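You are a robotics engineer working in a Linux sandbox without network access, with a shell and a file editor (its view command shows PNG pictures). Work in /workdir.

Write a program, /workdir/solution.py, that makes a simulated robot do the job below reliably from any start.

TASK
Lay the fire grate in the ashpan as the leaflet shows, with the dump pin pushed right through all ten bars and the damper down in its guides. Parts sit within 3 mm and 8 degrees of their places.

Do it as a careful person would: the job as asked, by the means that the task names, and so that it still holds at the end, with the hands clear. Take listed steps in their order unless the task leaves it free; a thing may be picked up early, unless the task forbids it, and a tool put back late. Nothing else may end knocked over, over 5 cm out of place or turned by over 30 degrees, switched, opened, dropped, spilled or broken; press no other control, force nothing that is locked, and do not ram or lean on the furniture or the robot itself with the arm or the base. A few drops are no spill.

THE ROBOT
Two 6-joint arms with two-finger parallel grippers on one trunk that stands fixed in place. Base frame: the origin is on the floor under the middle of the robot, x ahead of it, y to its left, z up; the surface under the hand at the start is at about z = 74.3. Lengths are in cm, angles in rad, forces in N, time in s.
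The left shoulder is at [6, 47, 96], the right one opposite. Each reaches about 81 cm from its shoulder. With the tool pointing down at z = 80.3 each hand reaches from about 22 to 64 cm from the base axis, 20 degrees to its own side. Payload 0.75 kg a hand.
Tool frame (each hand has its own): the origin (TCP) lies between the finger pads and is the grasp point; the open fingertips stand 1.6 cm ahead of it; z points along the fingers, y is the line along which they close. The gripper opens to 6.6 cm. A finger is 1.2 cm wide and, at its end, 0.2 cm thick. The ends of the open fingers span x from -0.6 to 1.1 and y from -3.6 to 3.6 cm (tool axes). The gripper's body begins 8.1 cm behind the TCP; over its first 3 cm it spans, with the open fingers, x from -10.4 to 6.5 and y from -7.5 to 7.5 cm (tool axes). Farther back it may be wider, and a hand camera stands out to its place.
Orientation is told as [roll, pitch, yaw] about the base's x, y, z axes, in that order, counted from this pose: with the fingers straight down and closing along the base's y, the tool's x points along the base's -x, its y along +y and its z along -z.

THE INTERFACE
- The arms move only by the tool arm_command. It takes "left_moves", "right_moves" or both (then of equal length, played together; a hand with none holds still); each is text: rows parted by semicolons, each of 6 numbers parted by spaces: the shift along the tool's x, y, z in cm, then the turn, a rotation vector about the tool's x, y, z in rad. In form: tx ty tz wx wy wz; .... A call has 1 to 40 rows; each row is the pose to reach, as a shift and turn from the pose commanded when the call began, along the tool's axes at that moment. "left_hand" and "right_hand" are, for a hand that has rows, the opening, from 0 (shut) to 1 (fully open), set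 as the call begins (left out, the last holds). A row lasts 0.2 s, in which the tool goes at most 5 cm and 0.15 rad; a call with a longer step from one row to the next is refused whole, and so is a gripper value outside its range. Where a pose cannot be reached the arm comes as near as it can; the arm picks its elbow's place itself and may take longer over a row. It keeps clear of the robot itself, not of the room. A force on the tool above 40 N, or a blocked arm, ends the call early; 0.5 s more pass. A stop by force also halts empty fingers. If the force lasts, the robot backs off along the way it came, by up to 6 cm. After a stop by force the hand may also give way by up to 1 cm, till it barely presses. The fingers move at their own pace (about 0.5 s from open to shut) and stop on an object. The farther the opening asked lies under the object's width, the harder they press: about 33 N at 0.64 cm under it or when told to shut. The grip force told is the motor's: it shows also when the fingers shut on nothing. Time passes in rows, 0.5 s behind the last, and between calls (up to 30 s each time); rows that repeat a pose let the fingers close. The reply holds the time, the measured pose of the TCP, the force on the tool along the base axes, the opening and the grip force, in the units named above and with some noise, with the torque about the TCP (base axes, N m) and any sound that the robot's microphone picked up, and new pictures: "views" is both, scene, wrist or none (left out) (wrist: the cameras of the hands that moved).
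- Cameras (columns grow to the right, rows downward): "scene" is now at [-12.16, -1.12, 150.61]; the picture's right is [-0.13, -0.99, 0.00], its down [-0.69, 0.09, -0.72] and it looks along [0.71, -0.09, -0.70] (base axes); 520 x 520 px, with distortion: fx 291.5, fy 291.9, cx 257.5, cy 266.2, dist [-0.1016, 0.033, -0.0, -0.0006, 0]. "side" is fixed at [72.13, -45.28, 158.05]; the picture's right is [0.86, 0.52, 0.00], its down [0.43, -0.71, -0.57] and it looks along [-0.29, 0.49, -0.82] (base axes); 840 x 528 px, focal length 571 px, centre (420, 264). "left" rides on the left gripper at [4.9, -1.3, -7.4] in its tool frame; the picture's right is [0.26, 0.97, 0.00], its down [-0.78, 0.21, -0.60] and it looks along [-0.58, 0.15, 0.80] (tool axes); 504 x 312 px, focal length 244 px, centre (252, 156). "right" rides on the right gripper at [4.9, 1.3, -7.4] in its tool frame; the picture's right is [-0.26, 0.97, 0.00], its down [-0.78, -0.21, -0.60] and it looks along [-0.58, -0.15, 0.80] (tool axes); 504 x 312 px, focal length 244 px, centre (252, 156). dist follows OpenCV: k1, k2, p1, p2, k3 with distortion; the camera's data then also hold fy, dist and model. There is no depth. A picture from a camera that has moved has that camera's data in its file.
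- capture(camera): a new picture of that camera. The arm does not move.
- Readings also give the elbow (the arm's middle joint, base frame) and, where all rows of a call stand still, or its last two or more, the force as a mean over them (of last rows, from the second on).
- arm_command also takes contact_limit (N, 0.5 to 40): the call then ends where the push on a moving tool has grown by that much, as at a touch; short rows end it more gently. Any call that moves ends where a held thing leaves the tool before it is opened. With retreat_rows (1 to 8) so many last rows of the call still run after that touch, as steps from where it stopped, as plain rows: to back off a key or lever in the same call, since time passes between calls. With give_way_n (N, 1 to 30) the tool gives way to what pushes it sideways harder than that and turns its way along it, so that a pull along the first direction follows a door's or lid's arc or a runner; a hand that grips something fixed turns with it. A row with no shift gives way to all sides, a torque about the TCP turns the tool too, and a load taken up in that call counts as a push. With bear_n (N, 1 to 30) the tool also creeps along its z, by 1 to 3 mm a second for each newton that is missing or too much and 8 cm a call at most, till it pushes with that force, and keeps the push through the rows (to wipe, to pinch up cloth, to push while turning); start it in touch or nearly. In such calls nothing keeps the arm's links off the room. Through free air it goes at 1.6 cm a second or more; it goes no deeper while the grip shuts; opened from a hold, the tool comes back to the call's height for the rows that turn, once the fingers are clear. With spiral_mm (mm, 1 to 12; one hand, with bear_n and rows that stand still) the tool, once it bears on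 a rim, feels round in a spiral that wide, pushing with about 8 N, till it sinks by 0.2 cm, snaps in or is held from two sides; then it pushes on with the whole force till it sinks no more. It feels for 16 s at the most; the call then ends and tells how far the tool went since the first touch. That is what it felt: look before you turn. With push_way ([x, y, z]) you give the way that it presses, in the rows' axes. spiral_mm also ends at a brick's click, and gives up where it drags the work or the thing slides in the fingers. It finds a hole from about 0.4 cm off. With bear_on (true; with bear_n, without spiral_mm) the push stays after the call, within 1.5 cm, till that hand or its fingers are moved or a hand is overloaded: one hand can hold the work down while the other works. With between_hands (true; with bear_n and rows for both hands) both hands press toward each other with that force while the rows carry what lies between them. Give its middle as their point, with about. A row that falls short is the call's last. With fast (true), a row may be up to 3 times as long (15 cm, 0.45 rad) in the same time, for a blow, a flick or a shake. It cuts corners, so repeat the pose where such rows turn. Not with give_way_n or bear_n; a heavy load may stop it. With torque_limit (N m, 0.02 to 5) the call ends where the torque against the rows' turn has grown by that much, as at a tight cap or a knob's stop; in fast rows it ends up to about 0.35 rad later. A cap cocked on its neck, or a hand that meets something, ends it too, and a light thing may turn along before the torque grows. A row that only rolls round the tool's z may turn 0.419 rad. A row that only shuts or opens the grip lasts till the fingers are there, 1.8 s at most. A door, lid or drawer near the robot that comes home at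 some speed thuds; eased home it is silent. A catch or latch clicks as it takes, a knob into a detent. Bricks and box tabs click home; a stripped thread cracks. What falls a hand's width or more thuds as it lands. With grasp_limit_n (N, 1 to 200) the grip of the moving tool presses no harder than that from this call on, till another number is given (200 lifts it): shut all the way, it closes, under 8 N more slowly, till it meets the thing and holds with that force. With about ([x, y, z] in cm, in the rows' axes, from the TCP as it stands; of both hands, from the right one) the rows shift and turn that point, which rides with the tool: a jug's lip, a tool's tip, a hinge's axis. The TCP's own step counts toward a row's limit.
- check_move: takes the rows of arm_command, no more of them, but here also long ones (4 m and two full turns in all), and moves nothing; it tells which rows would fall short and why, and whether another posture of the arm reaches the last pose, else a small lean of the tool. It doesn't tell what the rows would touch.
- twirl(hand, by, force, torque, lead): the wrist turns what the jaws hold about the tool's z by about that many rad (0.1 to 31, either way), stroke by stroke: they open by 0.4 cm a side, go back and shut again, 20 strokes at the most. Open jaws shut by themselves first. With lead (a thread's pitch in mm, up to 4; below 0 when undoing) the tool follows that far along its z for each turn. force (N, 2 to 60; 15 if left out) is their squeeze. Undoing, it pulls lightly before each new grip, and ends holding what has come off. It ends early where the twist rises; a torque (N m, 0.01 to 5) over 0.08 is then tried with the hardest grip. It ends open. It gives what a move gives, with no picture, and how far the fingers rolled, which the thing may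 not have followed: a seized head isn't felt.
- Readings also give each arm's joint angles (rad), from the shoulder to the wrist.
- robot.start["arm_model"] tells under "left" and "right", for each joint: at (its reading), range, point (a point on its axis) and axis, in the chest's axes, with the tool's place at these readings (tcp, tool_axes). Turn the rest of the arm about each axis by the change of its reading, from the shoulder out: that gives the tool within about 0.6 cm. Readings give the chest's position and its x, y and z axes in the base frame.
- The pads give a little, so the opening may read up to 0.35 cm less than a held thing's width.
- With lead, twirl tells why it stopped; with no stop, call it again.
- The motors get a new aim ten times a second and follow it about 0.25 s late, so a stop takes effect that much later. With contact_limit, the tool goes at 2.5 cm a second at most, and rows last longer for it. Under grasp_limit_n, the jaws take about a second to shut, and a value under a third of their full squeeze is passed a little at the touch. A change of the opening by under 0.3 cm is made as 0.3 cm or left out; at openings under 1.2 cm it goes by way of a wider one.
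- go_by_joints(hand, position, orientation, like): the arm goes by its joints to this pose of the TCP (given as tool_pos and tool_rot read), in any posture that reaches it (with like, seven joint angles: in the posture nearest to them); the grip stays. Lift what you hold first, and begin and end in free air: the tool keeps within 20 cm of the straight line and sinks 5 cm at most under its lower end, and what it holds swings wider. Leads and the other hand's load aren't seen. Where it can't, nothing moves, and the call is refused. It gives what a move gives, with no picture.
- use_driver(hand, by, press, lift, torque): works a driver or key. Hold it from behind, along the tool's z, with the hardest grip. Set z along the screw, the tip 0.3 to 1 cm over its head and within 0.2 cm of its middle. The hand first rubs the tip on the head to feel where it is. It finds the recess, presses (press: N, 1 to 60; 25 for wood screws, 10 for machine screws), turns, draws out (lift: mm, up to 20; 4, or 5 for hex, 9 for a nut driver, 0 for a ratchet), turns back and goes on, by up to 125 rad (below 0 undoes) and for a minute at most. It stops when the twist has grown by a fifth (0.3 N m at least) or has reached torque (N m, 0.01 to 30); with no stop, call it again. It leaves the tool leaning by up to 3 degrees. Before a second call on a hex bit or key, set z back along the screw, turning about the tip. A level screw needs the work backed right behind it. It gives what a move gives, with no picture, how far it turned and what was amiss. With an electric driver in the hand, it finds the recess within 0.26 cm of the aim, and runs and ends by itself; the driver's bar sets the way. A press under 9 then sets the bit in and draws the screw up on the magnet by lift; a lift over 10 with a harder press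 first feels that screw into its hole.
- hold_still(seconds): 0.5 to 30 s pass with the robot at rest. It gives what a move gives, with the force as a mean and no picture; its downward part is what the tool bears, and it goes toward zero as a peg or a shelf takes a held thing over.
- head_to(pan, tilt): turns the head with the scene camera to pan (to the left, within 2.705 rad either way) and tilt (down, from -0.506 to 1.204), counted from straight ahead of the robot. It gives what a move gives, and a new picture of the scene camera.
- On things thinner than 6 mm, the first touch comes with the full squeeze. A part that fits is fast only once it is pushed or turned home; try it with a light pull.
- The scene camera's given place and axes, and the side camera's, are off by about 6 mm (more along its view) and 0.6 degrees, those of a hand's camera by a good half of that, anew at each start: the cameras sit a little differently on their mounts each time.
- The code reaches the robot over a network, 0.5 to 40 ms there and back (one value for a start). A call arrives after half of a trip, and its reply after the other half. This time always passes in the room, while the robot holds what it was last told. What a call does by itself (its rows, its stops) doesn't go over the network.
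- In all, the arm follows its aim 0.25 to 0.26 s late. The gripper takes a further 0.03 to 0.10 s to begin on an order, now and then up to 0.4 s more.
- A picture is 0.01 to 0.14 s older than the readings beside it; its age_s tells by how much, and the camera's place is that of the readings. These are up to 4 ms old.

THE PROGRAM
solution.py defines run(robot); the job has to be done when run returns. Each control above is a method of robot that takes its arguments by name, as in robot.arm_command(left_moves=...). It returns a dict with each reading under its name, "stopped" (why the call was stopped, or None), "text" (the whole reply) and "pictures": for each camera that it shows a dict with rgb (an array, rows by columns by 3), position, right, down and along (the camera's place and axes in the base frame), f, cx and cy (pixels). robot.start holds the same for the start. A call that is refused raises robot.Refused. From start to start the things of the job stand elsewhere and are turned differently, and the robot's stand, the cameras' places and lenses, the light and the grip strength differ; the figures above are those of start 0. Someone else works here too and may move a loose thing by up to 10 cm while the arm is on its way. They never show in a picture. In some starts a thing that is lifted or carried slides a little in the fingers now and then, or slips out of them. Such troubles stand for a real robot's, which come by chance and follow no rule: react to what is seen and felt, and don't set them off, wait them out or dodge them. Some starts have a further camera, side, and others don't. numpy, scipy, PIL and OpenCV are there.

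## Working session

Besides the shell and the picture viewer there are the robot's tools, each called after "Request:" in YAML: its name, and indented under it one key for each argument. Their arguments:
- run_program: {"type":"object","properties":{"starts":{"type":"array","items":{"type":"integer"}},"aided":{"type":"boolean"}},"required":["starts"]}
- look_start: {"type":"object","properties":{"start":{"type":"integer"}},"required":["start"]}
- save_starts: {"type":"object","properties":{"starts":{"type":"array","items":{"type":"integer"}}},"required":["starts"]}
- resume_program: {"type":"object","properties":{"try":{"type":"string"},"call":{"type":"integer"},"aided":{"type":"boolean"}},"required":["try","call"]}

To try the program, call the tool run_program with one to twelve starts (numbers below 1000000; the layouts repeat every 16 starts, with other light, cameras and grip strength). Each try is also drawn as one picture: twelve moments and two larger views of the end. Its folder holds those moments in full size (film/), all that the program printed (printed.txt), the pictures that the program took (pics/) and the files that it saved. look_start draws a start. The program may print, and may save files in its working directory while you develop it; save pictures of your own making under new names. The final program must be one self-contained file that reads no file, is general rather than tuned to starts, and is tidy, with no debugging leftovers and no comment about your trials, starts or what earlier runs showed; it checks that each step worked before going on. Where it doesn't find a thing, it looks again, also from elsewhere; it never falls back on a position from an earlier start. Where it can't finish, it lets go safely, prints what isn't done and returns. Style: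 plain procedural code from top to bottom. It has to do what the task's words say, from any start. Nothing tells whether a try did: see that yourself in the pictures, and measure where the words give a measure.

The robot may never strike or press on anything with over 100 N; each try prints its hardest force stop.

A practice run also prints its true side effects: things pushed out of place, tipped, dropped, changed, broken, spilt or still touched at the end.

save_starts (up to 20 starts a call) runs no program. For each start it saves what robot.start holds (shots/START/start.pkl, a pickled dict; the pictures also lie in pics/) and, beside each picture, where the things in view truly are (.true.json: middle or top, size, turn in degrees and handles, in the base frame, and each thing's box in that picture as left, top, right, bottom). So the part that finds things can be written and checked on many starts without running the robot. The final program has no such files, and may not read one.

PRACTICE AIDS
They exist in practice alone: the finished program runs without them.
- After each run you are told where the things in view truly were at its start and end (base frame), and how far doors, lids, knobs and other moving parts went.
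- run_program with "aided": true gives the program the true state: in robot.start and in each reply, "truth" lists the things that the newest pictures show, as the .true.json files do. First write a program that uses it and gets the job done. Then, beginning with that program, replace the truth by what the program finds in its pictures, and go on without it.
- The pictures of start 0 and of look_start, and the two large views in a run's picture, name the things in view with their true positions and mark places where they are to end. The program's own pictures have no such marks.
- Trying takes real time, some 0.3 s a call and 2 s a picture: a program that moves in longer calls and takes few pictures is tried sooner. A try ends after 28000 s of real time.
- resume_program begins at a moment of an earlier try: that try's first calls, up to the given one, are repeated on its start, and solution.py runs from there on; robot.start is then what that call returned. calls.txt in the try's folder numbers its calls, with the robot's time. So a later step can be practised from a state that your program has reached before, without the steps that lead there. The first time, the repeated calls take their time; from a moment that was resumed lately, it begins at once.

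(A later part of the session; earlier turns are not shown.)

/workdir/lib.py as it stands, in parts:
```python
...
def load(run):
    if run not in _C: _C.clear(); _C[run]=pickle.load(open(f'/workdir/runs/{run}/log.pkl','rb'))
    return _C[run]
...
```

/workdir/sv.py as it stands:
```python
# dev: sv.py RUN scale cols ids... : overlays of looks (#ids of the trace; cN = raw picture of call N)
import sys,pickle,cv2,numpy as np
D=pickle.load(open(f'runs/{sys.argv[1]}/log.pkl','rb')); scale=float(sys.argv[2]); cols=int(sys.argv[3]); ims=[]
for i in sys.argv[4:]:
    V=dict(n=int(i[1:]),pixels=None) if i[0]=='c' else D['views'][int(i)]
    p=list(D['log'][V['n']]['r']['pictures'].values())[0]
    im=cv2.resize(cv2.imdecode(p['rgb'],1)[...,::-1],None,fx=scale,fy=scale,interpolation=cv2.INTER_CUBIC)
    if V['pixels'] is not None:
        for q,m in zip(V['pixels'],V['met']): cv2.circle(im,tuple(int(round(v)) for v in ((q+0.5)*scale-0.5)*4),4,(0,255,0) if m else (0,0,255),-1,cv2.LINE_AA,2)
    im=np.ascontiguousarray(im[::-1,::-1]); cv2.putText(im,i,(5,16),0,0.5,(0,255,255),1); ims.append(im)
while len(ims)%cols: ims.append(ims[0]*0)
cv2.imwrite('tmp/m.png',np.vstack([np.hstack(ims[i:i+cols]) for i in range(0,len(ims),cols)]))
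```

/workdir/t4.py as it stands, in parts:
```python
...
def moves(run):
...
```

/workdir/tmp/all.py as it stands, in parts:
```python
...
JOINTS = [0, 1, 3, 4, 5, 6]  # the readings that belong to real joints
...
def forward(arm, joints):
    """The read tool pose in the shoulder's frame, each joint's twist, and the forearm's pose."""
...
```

```bash
cd /workdir && cat > u3.py <<'E'
from lib import *
rows=pickle.load(open('tmp/moves.pkl','rb'))
for run in ('018_start4','018_start2'):
  R=[r for r in rows if r[0]==run and r[1]=='left']
  for k,r in enumerate(R):
    if k%14==0: print(run,k,r[7][-30:],(r[3]*1e3).round().astype(int),np.sign(r[4]).astype(int),(r[6]*1e3).round().astype(int))
E
python u3.py; grep -n "REFUSED" runs/018_start*/trace.txt | head
```

```text
018_start4 0 set_up [  2 -25   6  -2  -1  -1] [-1 -1  1  1  1 -1] [4 9 2 0 5 0]
018_start4 14 look_at/travel/go_to [ -2  -7 -15   2   0   5] [-1  1 -1  1  1  1] [ 1  3 -9 -3  6  4]
018_start4 28 lay/lift/glide [  0 -64 -23  -3   5  -2] [-1 -1 -1  1  1 -1] [  2 -15   0 -14  -4  12]
018_start4 42 look_at/travel/go_to [  3 -31  -4  -2   6  -4] [ 1 -1  1 -1  1 -1] [ 2 19  1  0  4  0]
018_start4 56 look_at/travel/go_to [  4 -44   3   3  -2   9] [ 1 -1  1  0  1  1] [  3  -2   6  -2 -10   2]
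018_start4 70 look_at/travel/go_to [  2 -37  -6  -3   0   6] [ 1 -1  1 -1 -1  1] [ 2 -7 -7 -7  6 -4]
018_start4 84 look_at/travel/go_to [ -1  30 -28   5   7  11] [-1  1 -1 -1 -1 -1] [ 2  3 -1 -2  6 -3]
018_start4 98 look_at/travel/go_to [ -9  40 -32  11   9   4] [-1  1 -1  1  1 -1] [ 3  0  2 -4 -6 10]
018_start4 112 look_at/travel/go_to [ -3  36 -25  -5   0  12] [-1  1 -1  1  1  1] [-1 -1  3  4 -5  0]
018_start4 126 look_at/travel/go_to [ -1  -4 -15   1  -2   6] [ 1 -1  1 -1 -1  1] [-1 -7 -8 -3  3 -4]
018_start4 140 look_at/travel/go_to [  0  36 -14   2  -6   8] [-1  1 -1  1  1 -1] [-2 -1  2  1  0 -3]
018_start4 154 look_at/travel/go_to [  0 -11  -6   8 -12   5] [ 1 -1  1 -1 -1  1] [-1 -4 10  5 -9 -6]
018_start4 168 look_at/travel/go_to [-15  63 -65  19  19  12] [ 0  1 -1 -1  1  1] [ -1  10 -24   2  12   7]
018_start4 182 look_at/travel/go_to [-15  10 -33  29   9 -10] [ 1 -1  1 -1  1  1] [-12   1 -12  27   6 -24]
018_start4 196 look_at/travel/go_to [  4  16 -13 -17  -5  29] [ 1 -1  1 -1 -1  1] [ 5  9 -4 -3  4 13]
018_start4 210 look_at/travel/go_to [ -5  20 -16  32  -2 -10] [ 1 -1  1  1 -1  1] [  3   0  10  14  -4 -18]
018_start4 224 grasp/travel/go_to [ -4  52 -23  17   5  -4] [ 1  1  1 -1 -1 -1] [-1  5 -2 11  1 -6]
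018_start4 238 look_at/travel/go_to [ -5   9 -25  13   5   5] [ 1 -1  1 -1 -1  1] [-2  3 -4  7  8 -5]
018_start4 252 lay/lift/glide [ -7   2 -37  13  11  -6] [-1 -1 -1  1  1 -1] [  0 -15  -1  -2   3  -6]
018_start4 266 look_at/travel/go_to [  1  31 -10  -4  -1  17] [-1  1 -1  1  1 -1] [ 2 -1  2 -6 -2  8]
018_start4 280 lay/grasp/settle [ -1  33 -14  -4   4  15] [ 0  0  0 -1  1  1] [ -1  -1   1   3   1 -10]
018_start4 294 look_at/travel/go_to [ 3 -6  2 -5 -5 -8] [ 1  1  1 -1 -1 -1] [ 1  3 -2 -5  5 -1]
018_start4 308 lay/grasp/settle [ -3  -4 -14  -3   3   5] [-1  1  0  0  0 -1] [ 1 -2  0 -6  7  9]
018_start4 322 look_at/travel/go_to [  3 -52   2  -2  -5   9] [ 1 -1  1 -1 -1  1] [ 0  0 -2 -1  4  8]
018_start4 336 look_at/travel/go_to [-2 -9 -6  5 -7 -3] [-1  1 -1  1  1  1] [ 2 -1  1 -2  0 -1]
018_start4 350 look_at/travel/go_to [ -5   1 -15   5   5  -7] [-1  1 -1  1  1 -1] [-2  4 -5  0  6  0]
018_start4 364 look_at/travel/go_to [ -2   0 -22   6  10   4] [-1  1 -1  1  1  1] [-1  2 -3  4  2  0]
018_start4 378 look_at/travel/go_to [ -4  -3 -16   5   8   0] [-1  1 -1  1  1 -1] [ 0 -1  2 -1  3  4]
018_start4 392 look_at/travel/go_to [  2  -4 -18  -2   2   6] [ 0  1 -1 -1  1  1] [ 2 -1 -1 -4  1  3]
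018_start2 0 set_up [ -4 -20   1   1  -2  -5] [-1 -1  1  1 -1 -1] [-2 12 -3  3  7 -4]
018_start2 14 look_at/travel/go_to [ -1  -7 -16   0   6   7] [-1  1 -1 -1  1  1] [-3 -5  1  3  2  2]
018_start2 28 carry/travel/go_to [  2 -15   0   3  -4   2] [ 1  1  1 -1 -1  1] [-1  7 -4 -3  6  0]
018_start2 42 look_at/travel/go_to [  0 -10  -8  -3   0   5] [-1  1 -1 -1  1  1] [ 4 -7  7 -5 -7  6]
018_start2 56 look_at/travel/go_to [ -3  11 -21   7   6   1] [ 1 -1  1 -1 -1 -1] [ 1  6  0 -4  1  8]
018_start2 70 look_at/travel/go_to [-3 -1 -7  7 -2 -1] [-1  1 -1  1  1 -1] [-3 -3  6  8 -4 -6]
018_start2 84 look_at/travel/go_to [ -1   1 -14  -5  -1  13] [-1  1 -1 -1  1  1] [-1 -4 -1 -7 -3 10]
018_start2 98 look_at/travel/go_to [  3  14 -14   2   2  17] [-1  1 -1  1  1 -1] [ 4  0  1 -7 -3  9]
018_start2 112 look_at/travel/go_to [  8  10 -13 -14 -11  27] [ 1 -1  1  1 -1  1] [-2  1  1  4  2 -6]
018_start2 126 look_at/travel/go_to [ -2  -4 -22  10   9   0] [ 1 -1  1 -1 -1  1] [ -2   8  -7   1   3 -13]
018_start2 140 post_watcher/travel/go_to [ -2  15 -23   1   3  10] [-1  1 -1  1  1 -1] [ 0 -2  5  2 -7 -6]
018_start2 154 look_at/travel/go_to [  4  10 -13   2   5  16] [-1  1 -1  1  1 -1] [ 1 -2  3 -1 -1  0]
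018_start2 168 lay/grasp/glide [ -1  13 -21  13   4  -2] [-1  1 -1 -1 -1  1] [ 0 -1  3 -6 -3  6]
018_start2 182 look_at/travel/go_to [ 1  2 -6 -5  1 10] [-1  1 -1  1  1 -1] [ 0 -5  7  0 -1  1]
018_start2 196 look_at/travel/go_to [ 1  3 -7 -7 -4 23] [-1  1 -1 -1  1  1] [-5 -8  3 10 -4 -6]
018_start2 210 look_at/travel/go_to [-1  3 -3  1  1  8] [-1  1 -1  1  1 -1] [-2 -5  7  2 -2 -5]
018_start2 224 look_at/travel/go_to [  3  14 -20   6   6  15] [ 1  1 -1 -1  1  1] [-21  -1  -3  24  13 -32]
018_start2 238 carry/travel/go_to [ -2  22 -51  12  20  -8] [ 1  1 -1  1 -1 -1] [ -8  11 -28   6   7 -13]
018_start2 252 look_at/travel/go_to [  8  11 -14 -11  -9  24] [ 1 -1  1  1 -1  1] [-2  4 -1  9  1 -7]
018_start2 266 grasp/travel/go_to [  7  16 -11  16  12  -3] [ 1  1  1 -1 -1 -1] [ 2  3  0  8  2 -1]
018_start2 280 look_at/travel/go_to [ 0  3 -5 -2 -6 13] [-1  1 -1 -1  1  1] [ -5  -9  13  16  -5 -19]
018_start2 294 look_at/travel/go_to [  4   9 -11   1   4  19] [-1  1 -1  1  1 -1] [ 0 -5  9 -2 -8  3]
018_start2 308 look_at/travel/go_to [  2  20 -32  11  14  22] [ 1  1 -1 -1  1  1] [-24   9 -17  34  24 -32]
018_start2 322 look_at/travel/go_to [-2  5 -9  3  6  7] [-1  1 -1  1  1 -1] [-1  3 -2  2  6 -2]
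018_start2 336 look_at/travel/go_to [  0  11 -24  -8  11  23] [-1  1 -1 -1  1  1] [ -4   4 -14   5   7  -5]
```

```bash
cd /workdir && T=runs/018_start2/trace.txt;  n=$(grep -n "MARK bar 8 lifted" $T | head -1 | cut -d: -f1); sed -n $((n)),$((n+42))p $T | grep -v "views_round\|look_at" | cut -c1-200
```

```text
1258 MARK bar 8 lifted cpu 962
1260 r hand_over/park/go_to 25 tip [-19.35 -35.01  25.11] miss [ 0.06 -0.04 -0.15] [-4  6  1  2 -2  1] o 6.57 t 3713.3 
1263 l carry/travel/go_to 57 tip [-4.22  5.71 12.57] miss [0.05 0.02 0.02] [  2   0  -3 -17   2  15] o 0.8 t 3728.1 
1264 l hand_over/holding/spot LOOK 1264 #484  [ 0.01 -0.02  0.02] 0:74/167 1:75/128 2:52/38 3:85/61 !8:44/45 10:100/27 11:93/29 13:89/29
1264       held bar 8 at [-4.077  3.833 12.027  0.3   -0.083 -1.547] change [0. 0. 0. 0. 0. 0.] truth-est [-0.02 -0.03 -0.03]
1264 l hand_over/holding/spot LOOK 1264 #485  [-0. -0.  0.] 0:74/167 1:74/127 2:55/38 3:85/61 8:68/41 10:100/27 11:93/29 13:89/29
1264       held bar 8 at [-4.066  4.106 12.217  0.316 -0.093 -1.522] change [-0.154 -0.056 -0.287  0.027 -0.007 -0.01 ] truth-est [-0.03 -0.31 -0.22]
1266 r grasp/travel/go_to 21 tip [-5.2  -1.67 17.19] miss [-0.1  -0.07 -0.04] [-2 -2  3  9  2 -4] o 2.28 t 3735.1 
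1267 r hand_over/grasp/spot LOOK 1267 #486  [-0.02 -0.01  0.03] 0:89/152 1:90/75 2:91/59 8:91/47 9:100/32 13:77/36
1267       held bar 8 at [-3.89   3.904 12.047  0.427  0.054 -1.512] change [ 0.007  0.04   0.241 -0.033 -0.166  0.004] truth-est [-0.01 -0.2  -0.05]
1268 r hand_over/grasp/glide 8 tip [-4.2  -0.84 13.76] miss [-0.09 -0.02 -0.08] [-1  2 -3 -2  9  3] o 2.28 t 3738.0 
1269 r hand_over/grasp/spot LOOK 1269 #487  [-0.04 -0.01  0.06] 0:87/138 1:89/76 2:84/71 3:100/34 8:85/80 10:100/29 13:89/29
1269       held bar 8 at [-3.883  3.864 12.027  0.4    0.069 -1.509] change [ 0.019  0.024  0.024 -0.017  0.007 -0.021] truth-est [-0.02 -0.16 -0.03]
1270 r hand_over/grasp/glide 4 tip [-4.03  0.06 12.46] miss [0.1  0.02 0.01] [ 1 -1  2 -2 -9  0] o 2.28 t 3739.9 
1271 r hand_over/grasp/spot LOOK 1271 #488  [-0.01 -0.01 -0.01] 0:85/151 1:83/84 2:88/75 3:100/72 8:87/83 13:86/43
1271       held bar 8 at [-3.873  3.826 12.009  0.393  0.065 -1.509] change [ 0.007  0.     0.003 -0.001  0.007 -0.003] truth-est [-0.03 -0.13 -0.01]
1272 r hand_over/grasp/glide 3 tip [-3.61  0.89 11.38] miss [-0.09  0.    0.  ] [ 1 -1  2  1  1 -5] o 2.28 t 3741.7 
1273 r lay/hand_over/grasp open 0 -> 0.8 force 29.3
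1274 l assemble/lay/hand_over open 2.3 -> 2.28 force 0.1
1275 l lay/hand_over/glide 11 tip [-5.13  8.53 18.18] miss [-0.06  0.03 -0.49] [-2 10 -4  9  9 -4] o 2.28 t 3747.9 
1277 l hand_over/holding/spot LOOK 1276 #489  [-0.02  0.02  0.02] 0:78/151 1:81/96 2:80/84 3:80/41 8:77/59 9:81/32 10:86/29 11:96/31 12:100/32 13:92/27
1277       held bar 8 at [-3.723  3.802 11.939  0.401  0.063 -1.503] change [ 0.104 -0.001 -0.052 -0.    -0.003 -0.   ] truth-est [ 0.02 -0.    0.06]
1277 r hand_over/holding/spot LOOK 1277 #490  [0.   0.   0.01] 0:97/173 1:84/89 2:87/79 3:96/82 8:86/53 10:95/22 13:92/50
1277       held bar 8 at [-3.731  3.764 11.949  0.373  0.043 -1.507] change [ 0.032  0.01  -0.03  -0.006  0.03   0.001] truth-est [0.03 0.04 0.05]
1279 r carry/travel/go_to 27 tip [-2.83 -5.61  9.56] miss [-0.03 -0.19 -0.47] [-1  9  1 -4  1 -1] o 0.8 t 3755.8 
1281 l post_watcher/travel/go_to 33 tip [-1.94 13.42 16.67] miss [ 0.02 -0.02 -0.01] [ 0 -2  5  2 -7 -6] o 6.61 t 3765.0 
1283 l lower_in/holding/spot LOOK 1282 #491  [ 0.01 -0.    0.04] 0:85/225 1:88/76 2:61/57 3:79/72 5:97/47 7:95/44 8:89/58
1283       held bar 8 at [-0.    -5.501  9.47  -0.007 -0.022  3.136] change [ 0.05  -0.002 -0.072  0.002  0.002 -0.   ] truth-est [0.1  0.   0.03]
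1283 r lower_in/holding/spot LOOK 1283 #492  [ 0.01  0.01 -0.01] 0:97/170 1:89/141 2:83/100 3:95/71 5:84/26 7:92/40 8:88/54
1283       held bar 8 at [ 0.075 -5.485  9.463 -0.013 -0.027  3.134] change [-0.056  0.004  0.026 -0.002 -0.003  0.003] truth-est [ 0.03 -0.01  0.04]
1284 r lower_in/steer/glide 4 tip [-2.84 -5.89  7.65] miss [-0.02  0.07  0.12] [ 3  0 -5 -4  8  4] o 0.8 t 3767.3 
1286 l lower_in/holding/spot LOOK 1285 #493  [-0.   -0.    0.01] 0:84/203 1:89/73 2:60/50 3:77/71 5:97/47 7:95/44 8:92/39
1286       held bar 8 at [-0.01  -5.875  7.516 -0.009  0.004 -3.142] change [ 0.01  -0.001  0.023  0.     0.004 -0.   ] truth-est [ 0.01 -0.02  0.08]
1286 r lower_in/holding/spot LOOK 1286 #494  [-0.    0.   -0.01] 0:98/172 1:94/136 2:80/136 3:91/72 5:81/74 7:80/51 8:92/54
1286       held bar 8 at [-0.01  -5.876  7.509  0.008 -0.007  3.14 ] change [-0.003 -0.001  0.001 -0.001 -0.001  0.001] truth-est [ 0.01 -0.02  0.09]
1287 r lower_in/steer/glide 3 tip [-2.85 -5.83  6.52] miss [-0.01  0.01 -0.08] [ 0  1  1 -1 -3  1] o 0.8 t 3769.4 
1289 l lower_in/holding/spot LOOK 1288 #495  [-0.  0.  0.] 0:82/213 1:81/74 2:56/50 3:77/71 5:97/47 7:95/41 8:96/26
1289       held bar 8 at [-0.017 -5.818  6.397  0.003  0.003  3.141] change [ 0.008 -0.001  0.007  0.     0.002  0.   ] truth-est [0.02 0.02 0.1 ]
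1289 r lower_in/holding/spot LOOK 1289 #496  [0.03 0.01 0.01] 0:92/212 1:91/127 2:70/141 3:94/74 5:73/69 7:88/42 8:79/54
1289       held bar 8 at [ 0.006 -5.805  6.408  0.002  0.001  3.141] change [ 0.002 -0.002 -0.002 -0.    -0.001  0.   ] truth-est [-0.01  0.01  0.09]
1290 r lay/lower_in/let_go open 1.55 -> 1.6 force 0.1
1291 r lower_in/let_go/glide 6 tip [-3.98 -5.9   9.23] miss [0.05 0.02 0.05] [-1 -2  2  1 -5  4] o 1.6 t 3774.1 
1293 l lay/lower_in/spot LOOK 1292 #497  [-0.  0.  0.] 0:84/242 1:81/75 2:62/51 3:77/71 5:97/47 7:97/44 8:97/40
```

```bash
cd /workdir && cat > u3.py <<'E'
from lib import *
run=sys.argv[1]; a,b=int(sys.argv[2]),int(sys.argv[3])
D=load(run)
for n in range(a,b):
    L=D['log'][n]; r=L['r']
    if L['name']=='capture': continue
    k=[k for k in L['kw'] if 'moves' in k]
    print(n,L['name'][:6],k[0][0] if k else L['kw'].get('hand'),np.array(r['left_joint angles'])[JOINTS],np.array(r['right_joint angles'])[JOINTS],(r['stopped'] or '')[:18])
for m in D['moves']:
    pass
E
python u3.py 018_start2 400 440; grep -n " l " runs/018_start2/trace.txt | grep tip | awk -F'[: ]' '$2>380 && $2<520' | cut -c1-150 | head -30
```

```text
400 arm_co l [ 0.374  0.213  1.939  0.641  0.675 -0.14 ] [0.578 0.744 0.93  0.262 1.033 2.587] 
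402 arm_co l [0.332 0.716 0.946 0.485 1.34  1.82 ] [0.578 0.744 0.93  0.262 1.033 2.587] 
404 arm_co r [0.33  0.719 0.939 0.485 1.342 1.82 ] [0.576 0.599 1.417 0.038 1.056 0.85 ] 
405 arm_co r [0.33  0.721 0.939 0.485 1.342 1.82 ] [0.576 0.618 1.487 0.003 1.03  0.565] 
407 arm_co r [0.33  0.721 0.939 0.485 1.342 1.82 ] [0.578 0.651 1.492 0.007 0.991 0.576] 
409 arm_co r [0.33  0.721 0.939 0.485 1.342 1.82 ] [0.576 0.679 1.499 0.012 0.967 0.564] 
410 arm_co r [0.33  0.721 0.939 0.485 1.344 1.822] [0.576 0.681 1.499 0.01  0.965 0.564] 
411 arm_co r [0.33  0.721 0.939 0.483 1.344 1.822] [0.576 0.627 1.478 0.019 1.052 0.562] stopped in row 7 (
412 arm_co r [0.33  0.721 0.939 0.483 1.344 1.822] [0.576 0.557 1.44  0.014 1.173 0.565] 
413 arm_co r [0.33  0.721 0.941 0.482 1.344 1.822] [ 0.319 -0.471  2.133 -0.002  1.457  0.316] 
414 go_by_ right [0.33  0.721 0.941 0.482 1.344 1.822] [ 0.319 -0.471  2.133 -0.002  1.457  0.314] 
415 arm_co r [0.33  0.721 0.941 0.482 1.344 1.822] [ 0.271  0.264  1.688  0.255  1.194 -1.571] 
416 arm_co r [0.33  0.721 0.941 0.482 1.344 1.822] [ 0.269  0.307  1.655  0.274  1.19  -1.669] 
418 arm_co r [0.33  0.721 0.939 0.482 1.344 1.822] [ 0.81   0.298  1.674 -0.18   1.107  0.862] 
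419 arm_co r [0.33  0.721 0.939 0.482 1.344 1.822] [ 0.895  0.297  1.674 -0.248  1.086  1.264] 
421 arm_co r [0.33  0.721 0.939 0.482 1.344 1.822] [ 0.386 -0.108  2.4    0.728  0.48  -0.794] 
423 arm_co r [0.33  0.721 0.939 0.482 1.344 1.822] [0.37  0.724 0.929 0.469 1.703 1.154] 
424 arm_co r [0.33  0.721 0.939 0.482 1.344 1.822] [0.365 0.724 0.934 0.468 1.695 1.161] 
426 arm_co r [0.33  0.721 0.939 0.482 1.344 1.822] [ 0.12   0.635  1.147  0.34   1.527 -0.981] 
427 arm_co r [0.33  0.721 0.939 0.482 1.344 1.822] [ 0.08   0.623  1.185  0.318  1.499 -1.316] 
429 arm_co r [0.33  0.721 0.937 0.482 1.344 1.822] [ 0.529  0.391  1.56  -0.133  1.009  0.951] 
430 arm_co r [0.33  0.721 0.937 0.482 1.344 1.822] [ 0.642  0.339  1.655 -0.255  0.881  1.532] 
432 arm_co r [0.33  0.721 0.937 0.482 1.344 1.822] [ 0.141  0.162  2.012  0.686  0.77  -0.382] 
434 arm_co r [0.33  0.721 0.937 0.482 1.344 1.822] [0.279 0.606 1.119 0.293 1.285 1.752] 
435 arm_co r [0.33  0.721 0.937 0.48  1.344 1.822] [0.304 0.679 0.97  0.225 1.361 2.103] 
437 arm_co r [0.33  0.721 0.937 0.48  1.344 1.822] [0.22  0.365 1.525 0.271 1.309 0.101] 
438 arm_co r [0.33  0.721 0.937 0.48  1.344 1.822] [ 0.152  0.094  2.004  0.297  1.265 -1.58 ] 
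355:384 l look_at/travel/go_to 20 tip [-22.46  19.88  15.14] miss [ 0.08  0.19 -0.51] [  1  11   5 -10  -3   4] o 6.57 t 1063.8 
356:387 l look_at/travel/go_to 25 tip [-8.44 31.91 14.69] miss [-0.03  0.02 -0.03] [ 1 -2  4 -1 -5 -2] o 6.57 t 1070.8 
357:390 l look_at/travel/go_to 21 tip [-20.17  30.32  13.76] miss [-0.07 -0.   -0.09] [-1  3  1  4  2 -1] o 6.57 t 1077.0 
358:392 l look_at/travel/go_to 14 tip [-10.32  20.11  17.76] miss [ 0.04 -0.02  0.3 ] [-1 -9  3  2 -5 -3] o 6.57 t 1080.9 
363:394 l look_at/travel/go_to 11 tip [-0.75 17.52 14.11] miss [ 0.24 -0.06  0.57] [  0 -10  -1  -6  -6  -4] o 6.57 t 1091.6 
364:397 l look_at/travel/go_to 25 tip [ 9.83 32.62 14.74] miss [ 0.01 -0.12 -0.07] [ 4  5 -8 -5  4  8] o 6.57 t 1098.6 
365:400 l look_at/travel/go_to 21 tip [-1.06 27.93 13.77] miss [-0.05 -0.03 -0.09] [ 3  0  3 -4 -5  9] o 6.57 t 1104.8 
366:402 l look_at/travel/go_to 20 tip [10.98 23.79 17.8 ] miss [-0.07 -0.06  0.25] [ 0 -7  7  5 -4 -2] o 6.57 t 1109.9 
423:470 l look_at/travel/go_to 16 tip [-1.12 18.68 15.26] miss [ 0.12 -0.07 -0.61] [  0  20 -14   0  10  -1] o 6.57 t 1318.7 
424:473 l look_at/travel/go_to 27 tip [ 9.85 32.47 14.65] miss [-0.02  0.04  0.01] [-2  1 -2  4  4 -6] o 6.57 t 1326.1 
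425:476 l look_at/travel/go_to 21 tip [-1.01 27.99 13.62] miss [-0.1  -0.09  0.05] [ 3  0 -3 -7  6 14] o 6.57 t 1332.3 
426:478 l look_at/travel/go_to 20 tip [10.89 23.66 17.97] miss [0.02 0.07 0.09] [ -4  -2   3  10  -1 -14] o 6.57 t 1337.4 
431:481 l look_at/travel/go_to 21 tip [-22.38  20.05  14.84] miss [ 0.02  0.04 -0.18] [ 1  6  0 -4  1  8] o 6.57 t 1349.8 
432:484 l look_at/travel/go_to 25 tip [-8.44 31.97 14.64] miss [-0.03 -0.04  0.01] [1 0 0 0 0 4] o 6.57 t 1356.9 
433:487 l look_at/travel/go_to 21 tip [-20.33  30.37  13.72] miss [ 0.09 -0.05 -0.05] [ 2  5 -4 -5 -2 12] o 6.57 t 1363.2 
434:489 l look_at/travel/go_to 14 tip [-10.4   19.81  17.58] miss [0.12 0.28 0.48] [-9 -9  0  5  9 -8] o 6.57 t 1367.0 
```

```bash
cd /workdir && ls runs; cat > u3.py <<'E'
from lib import *
import gc,os
for run in sorted(os.listdir('runs')):
    if not run.startswith(('005','018','004','006')) or not os.path.exists(f'runs/{run}/log.pkl'): continue
    try: D=pickle.load(open(f'runs/{run}/log.pkl','rb'))
    except Exception as e: print(run,e); continue
    out=[]
    for name,side in (('right',1),('left',-1)):
        T=[]
        for L in D['log']:
            if not L or 'r' not in L or L.get('name')!='arm_command' or name+'_moves' not in L['kw']: continue
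            r=L['r']; q=np.array(r[name+'_joint angles'])[JOINTS]; P,J,_=forward(Record(side=side),q)
            F=np.array(r[name+'_wrist_force']); M=np.array(r[name+'_ft_torque'])+np.cross(P[:3,3]/100,F)
            T.append(np.r_[J[:3].T@F/100+J[3:].T@M,np.hypot(*P[:2,3])])
        T=np.array(T); T=T[T[:,6]>45]
        if len(T)>4: out.append('%s n%d %s %s'%(name[0],len(T),np.percentile(T[:,:6],10,0).round(2),np.percentile(T[:,:6],90,0).round(2)))
    print(run,*out); del D; gc.collect()
E
python u3.py
```

```text
003_start13
004_start13
005_start0
005_start1
005_start11
005_start14
005_start2
005_start29
005_start3
005_start4
005_start6
005_start7
005_start8
005_start9
006_start13
007_start10
007_start13
007_start5
008_start13
009_start13
010_start13
011_start10
011_start13
012_start10
012_start13
013_start10
013_start13
014_start10
014_start13
015_start13
016_start13
017_start13
018_start0
018_start1
018_start2
018_start4Traceback (most recent call last):
  File "/workdir/u3.py", line 10, in <module>
    for L in D['log']:
             ~^^^^^^^
TypeError: list indices must be integers or slices, not str
```

```bash
cd /workdir && sed -i "s/for L in D\['log'\]:/for L in (D if isinstance(D,list) else D['log']):/; s/if not L or 'r' not in L or/if not isinstance(L,dict) or 'r' not in L or/" u3.py && python u3.py
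```

```text
Traceback (most recent call last):
  File "/workdir/u3.py", line 15, in <module>
    T=np.array(T); T=T[T[:,6]>45]
                       ~^^^^^
IndexError: too many indices for array: array is 1-dimensional, but 2 were indexed
```

```bash
cd /workdir && python - <<'E'
import pickle
D=pickle.load(open('runs/005_start0/log.pkl','rb')); print(type(D),len(D)); 
for x in D[:4]: print(type(x), [type(y) for y in x] if not isinstance(x,dict) else list(x.keys())[:12])
E
sed -i "s/T=np.array(T); /T=np.array(T).reshape(-1,7); /" u3.py; python u3.py
```

```text
<class 'list'> 24
<class 'dict'> ['r']
<class 'dict'> ['h', 'p', 'R', 'r', 'tag']
<class 'dict'> ['h', 'p', 'R', 'r', 'tag']
<class 'dict'> ['r', 'tag']
004_start13
005_start0
005_start1
005_start11
005_start14
005_start2
005_start29
005_start3
005_start4
005_start6
005_start7
005_start8
005_start9
006_start13
018_start0 r n41 [-0.94 -5.05 -6.14 -0.41 -4.19 -0.11] [1.84 3.88 7.49 0.41 5.37 0.04] l n558 [-1.47 -0.72 -5.14 -0.42 -3.66 -0.09] [1.9  2.8  6.58 0.4  4.7  0.08]
018_start1 r n172 [-1.16 -1.17 -6.46 -0.46 -5.04 -0.05] [1.38 3.3  7.46 0.25 5.52 0.05] l n53 [-0.24 -1.82 -3.81 -0.38 -2.58 -0.05] [1.4  3.4  7.23 0.05 5.33 0.04]
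018_start2 r n826 [-1.35 -0.88 -6.09 -0.48 -4.82 -0.06] [1.72 2.81 6.69 0.3  5.05 0.06] l n310 [-1.39 -0.71 -4.75 -0.44 -3.15 -0.1 ] [2.03 2.33 5.83 0.3  4.31 0.07]
018_start4 r n392 [-1.87 -1.52 -6.2  -0.45 -4.84 -0.08] [1.62 3.37 7.14 0.47 5.39 0.07] l n529 [-1.33 -1.21 -6.09 -0.53 -4.36 -0.09] [2.42 2.98 7.13 0.19 5.   0.07]
```

```bash
cd /workdir && python sv.py 018_start4 1.6 2 600 601 612 613
```

```text
(no output)
```

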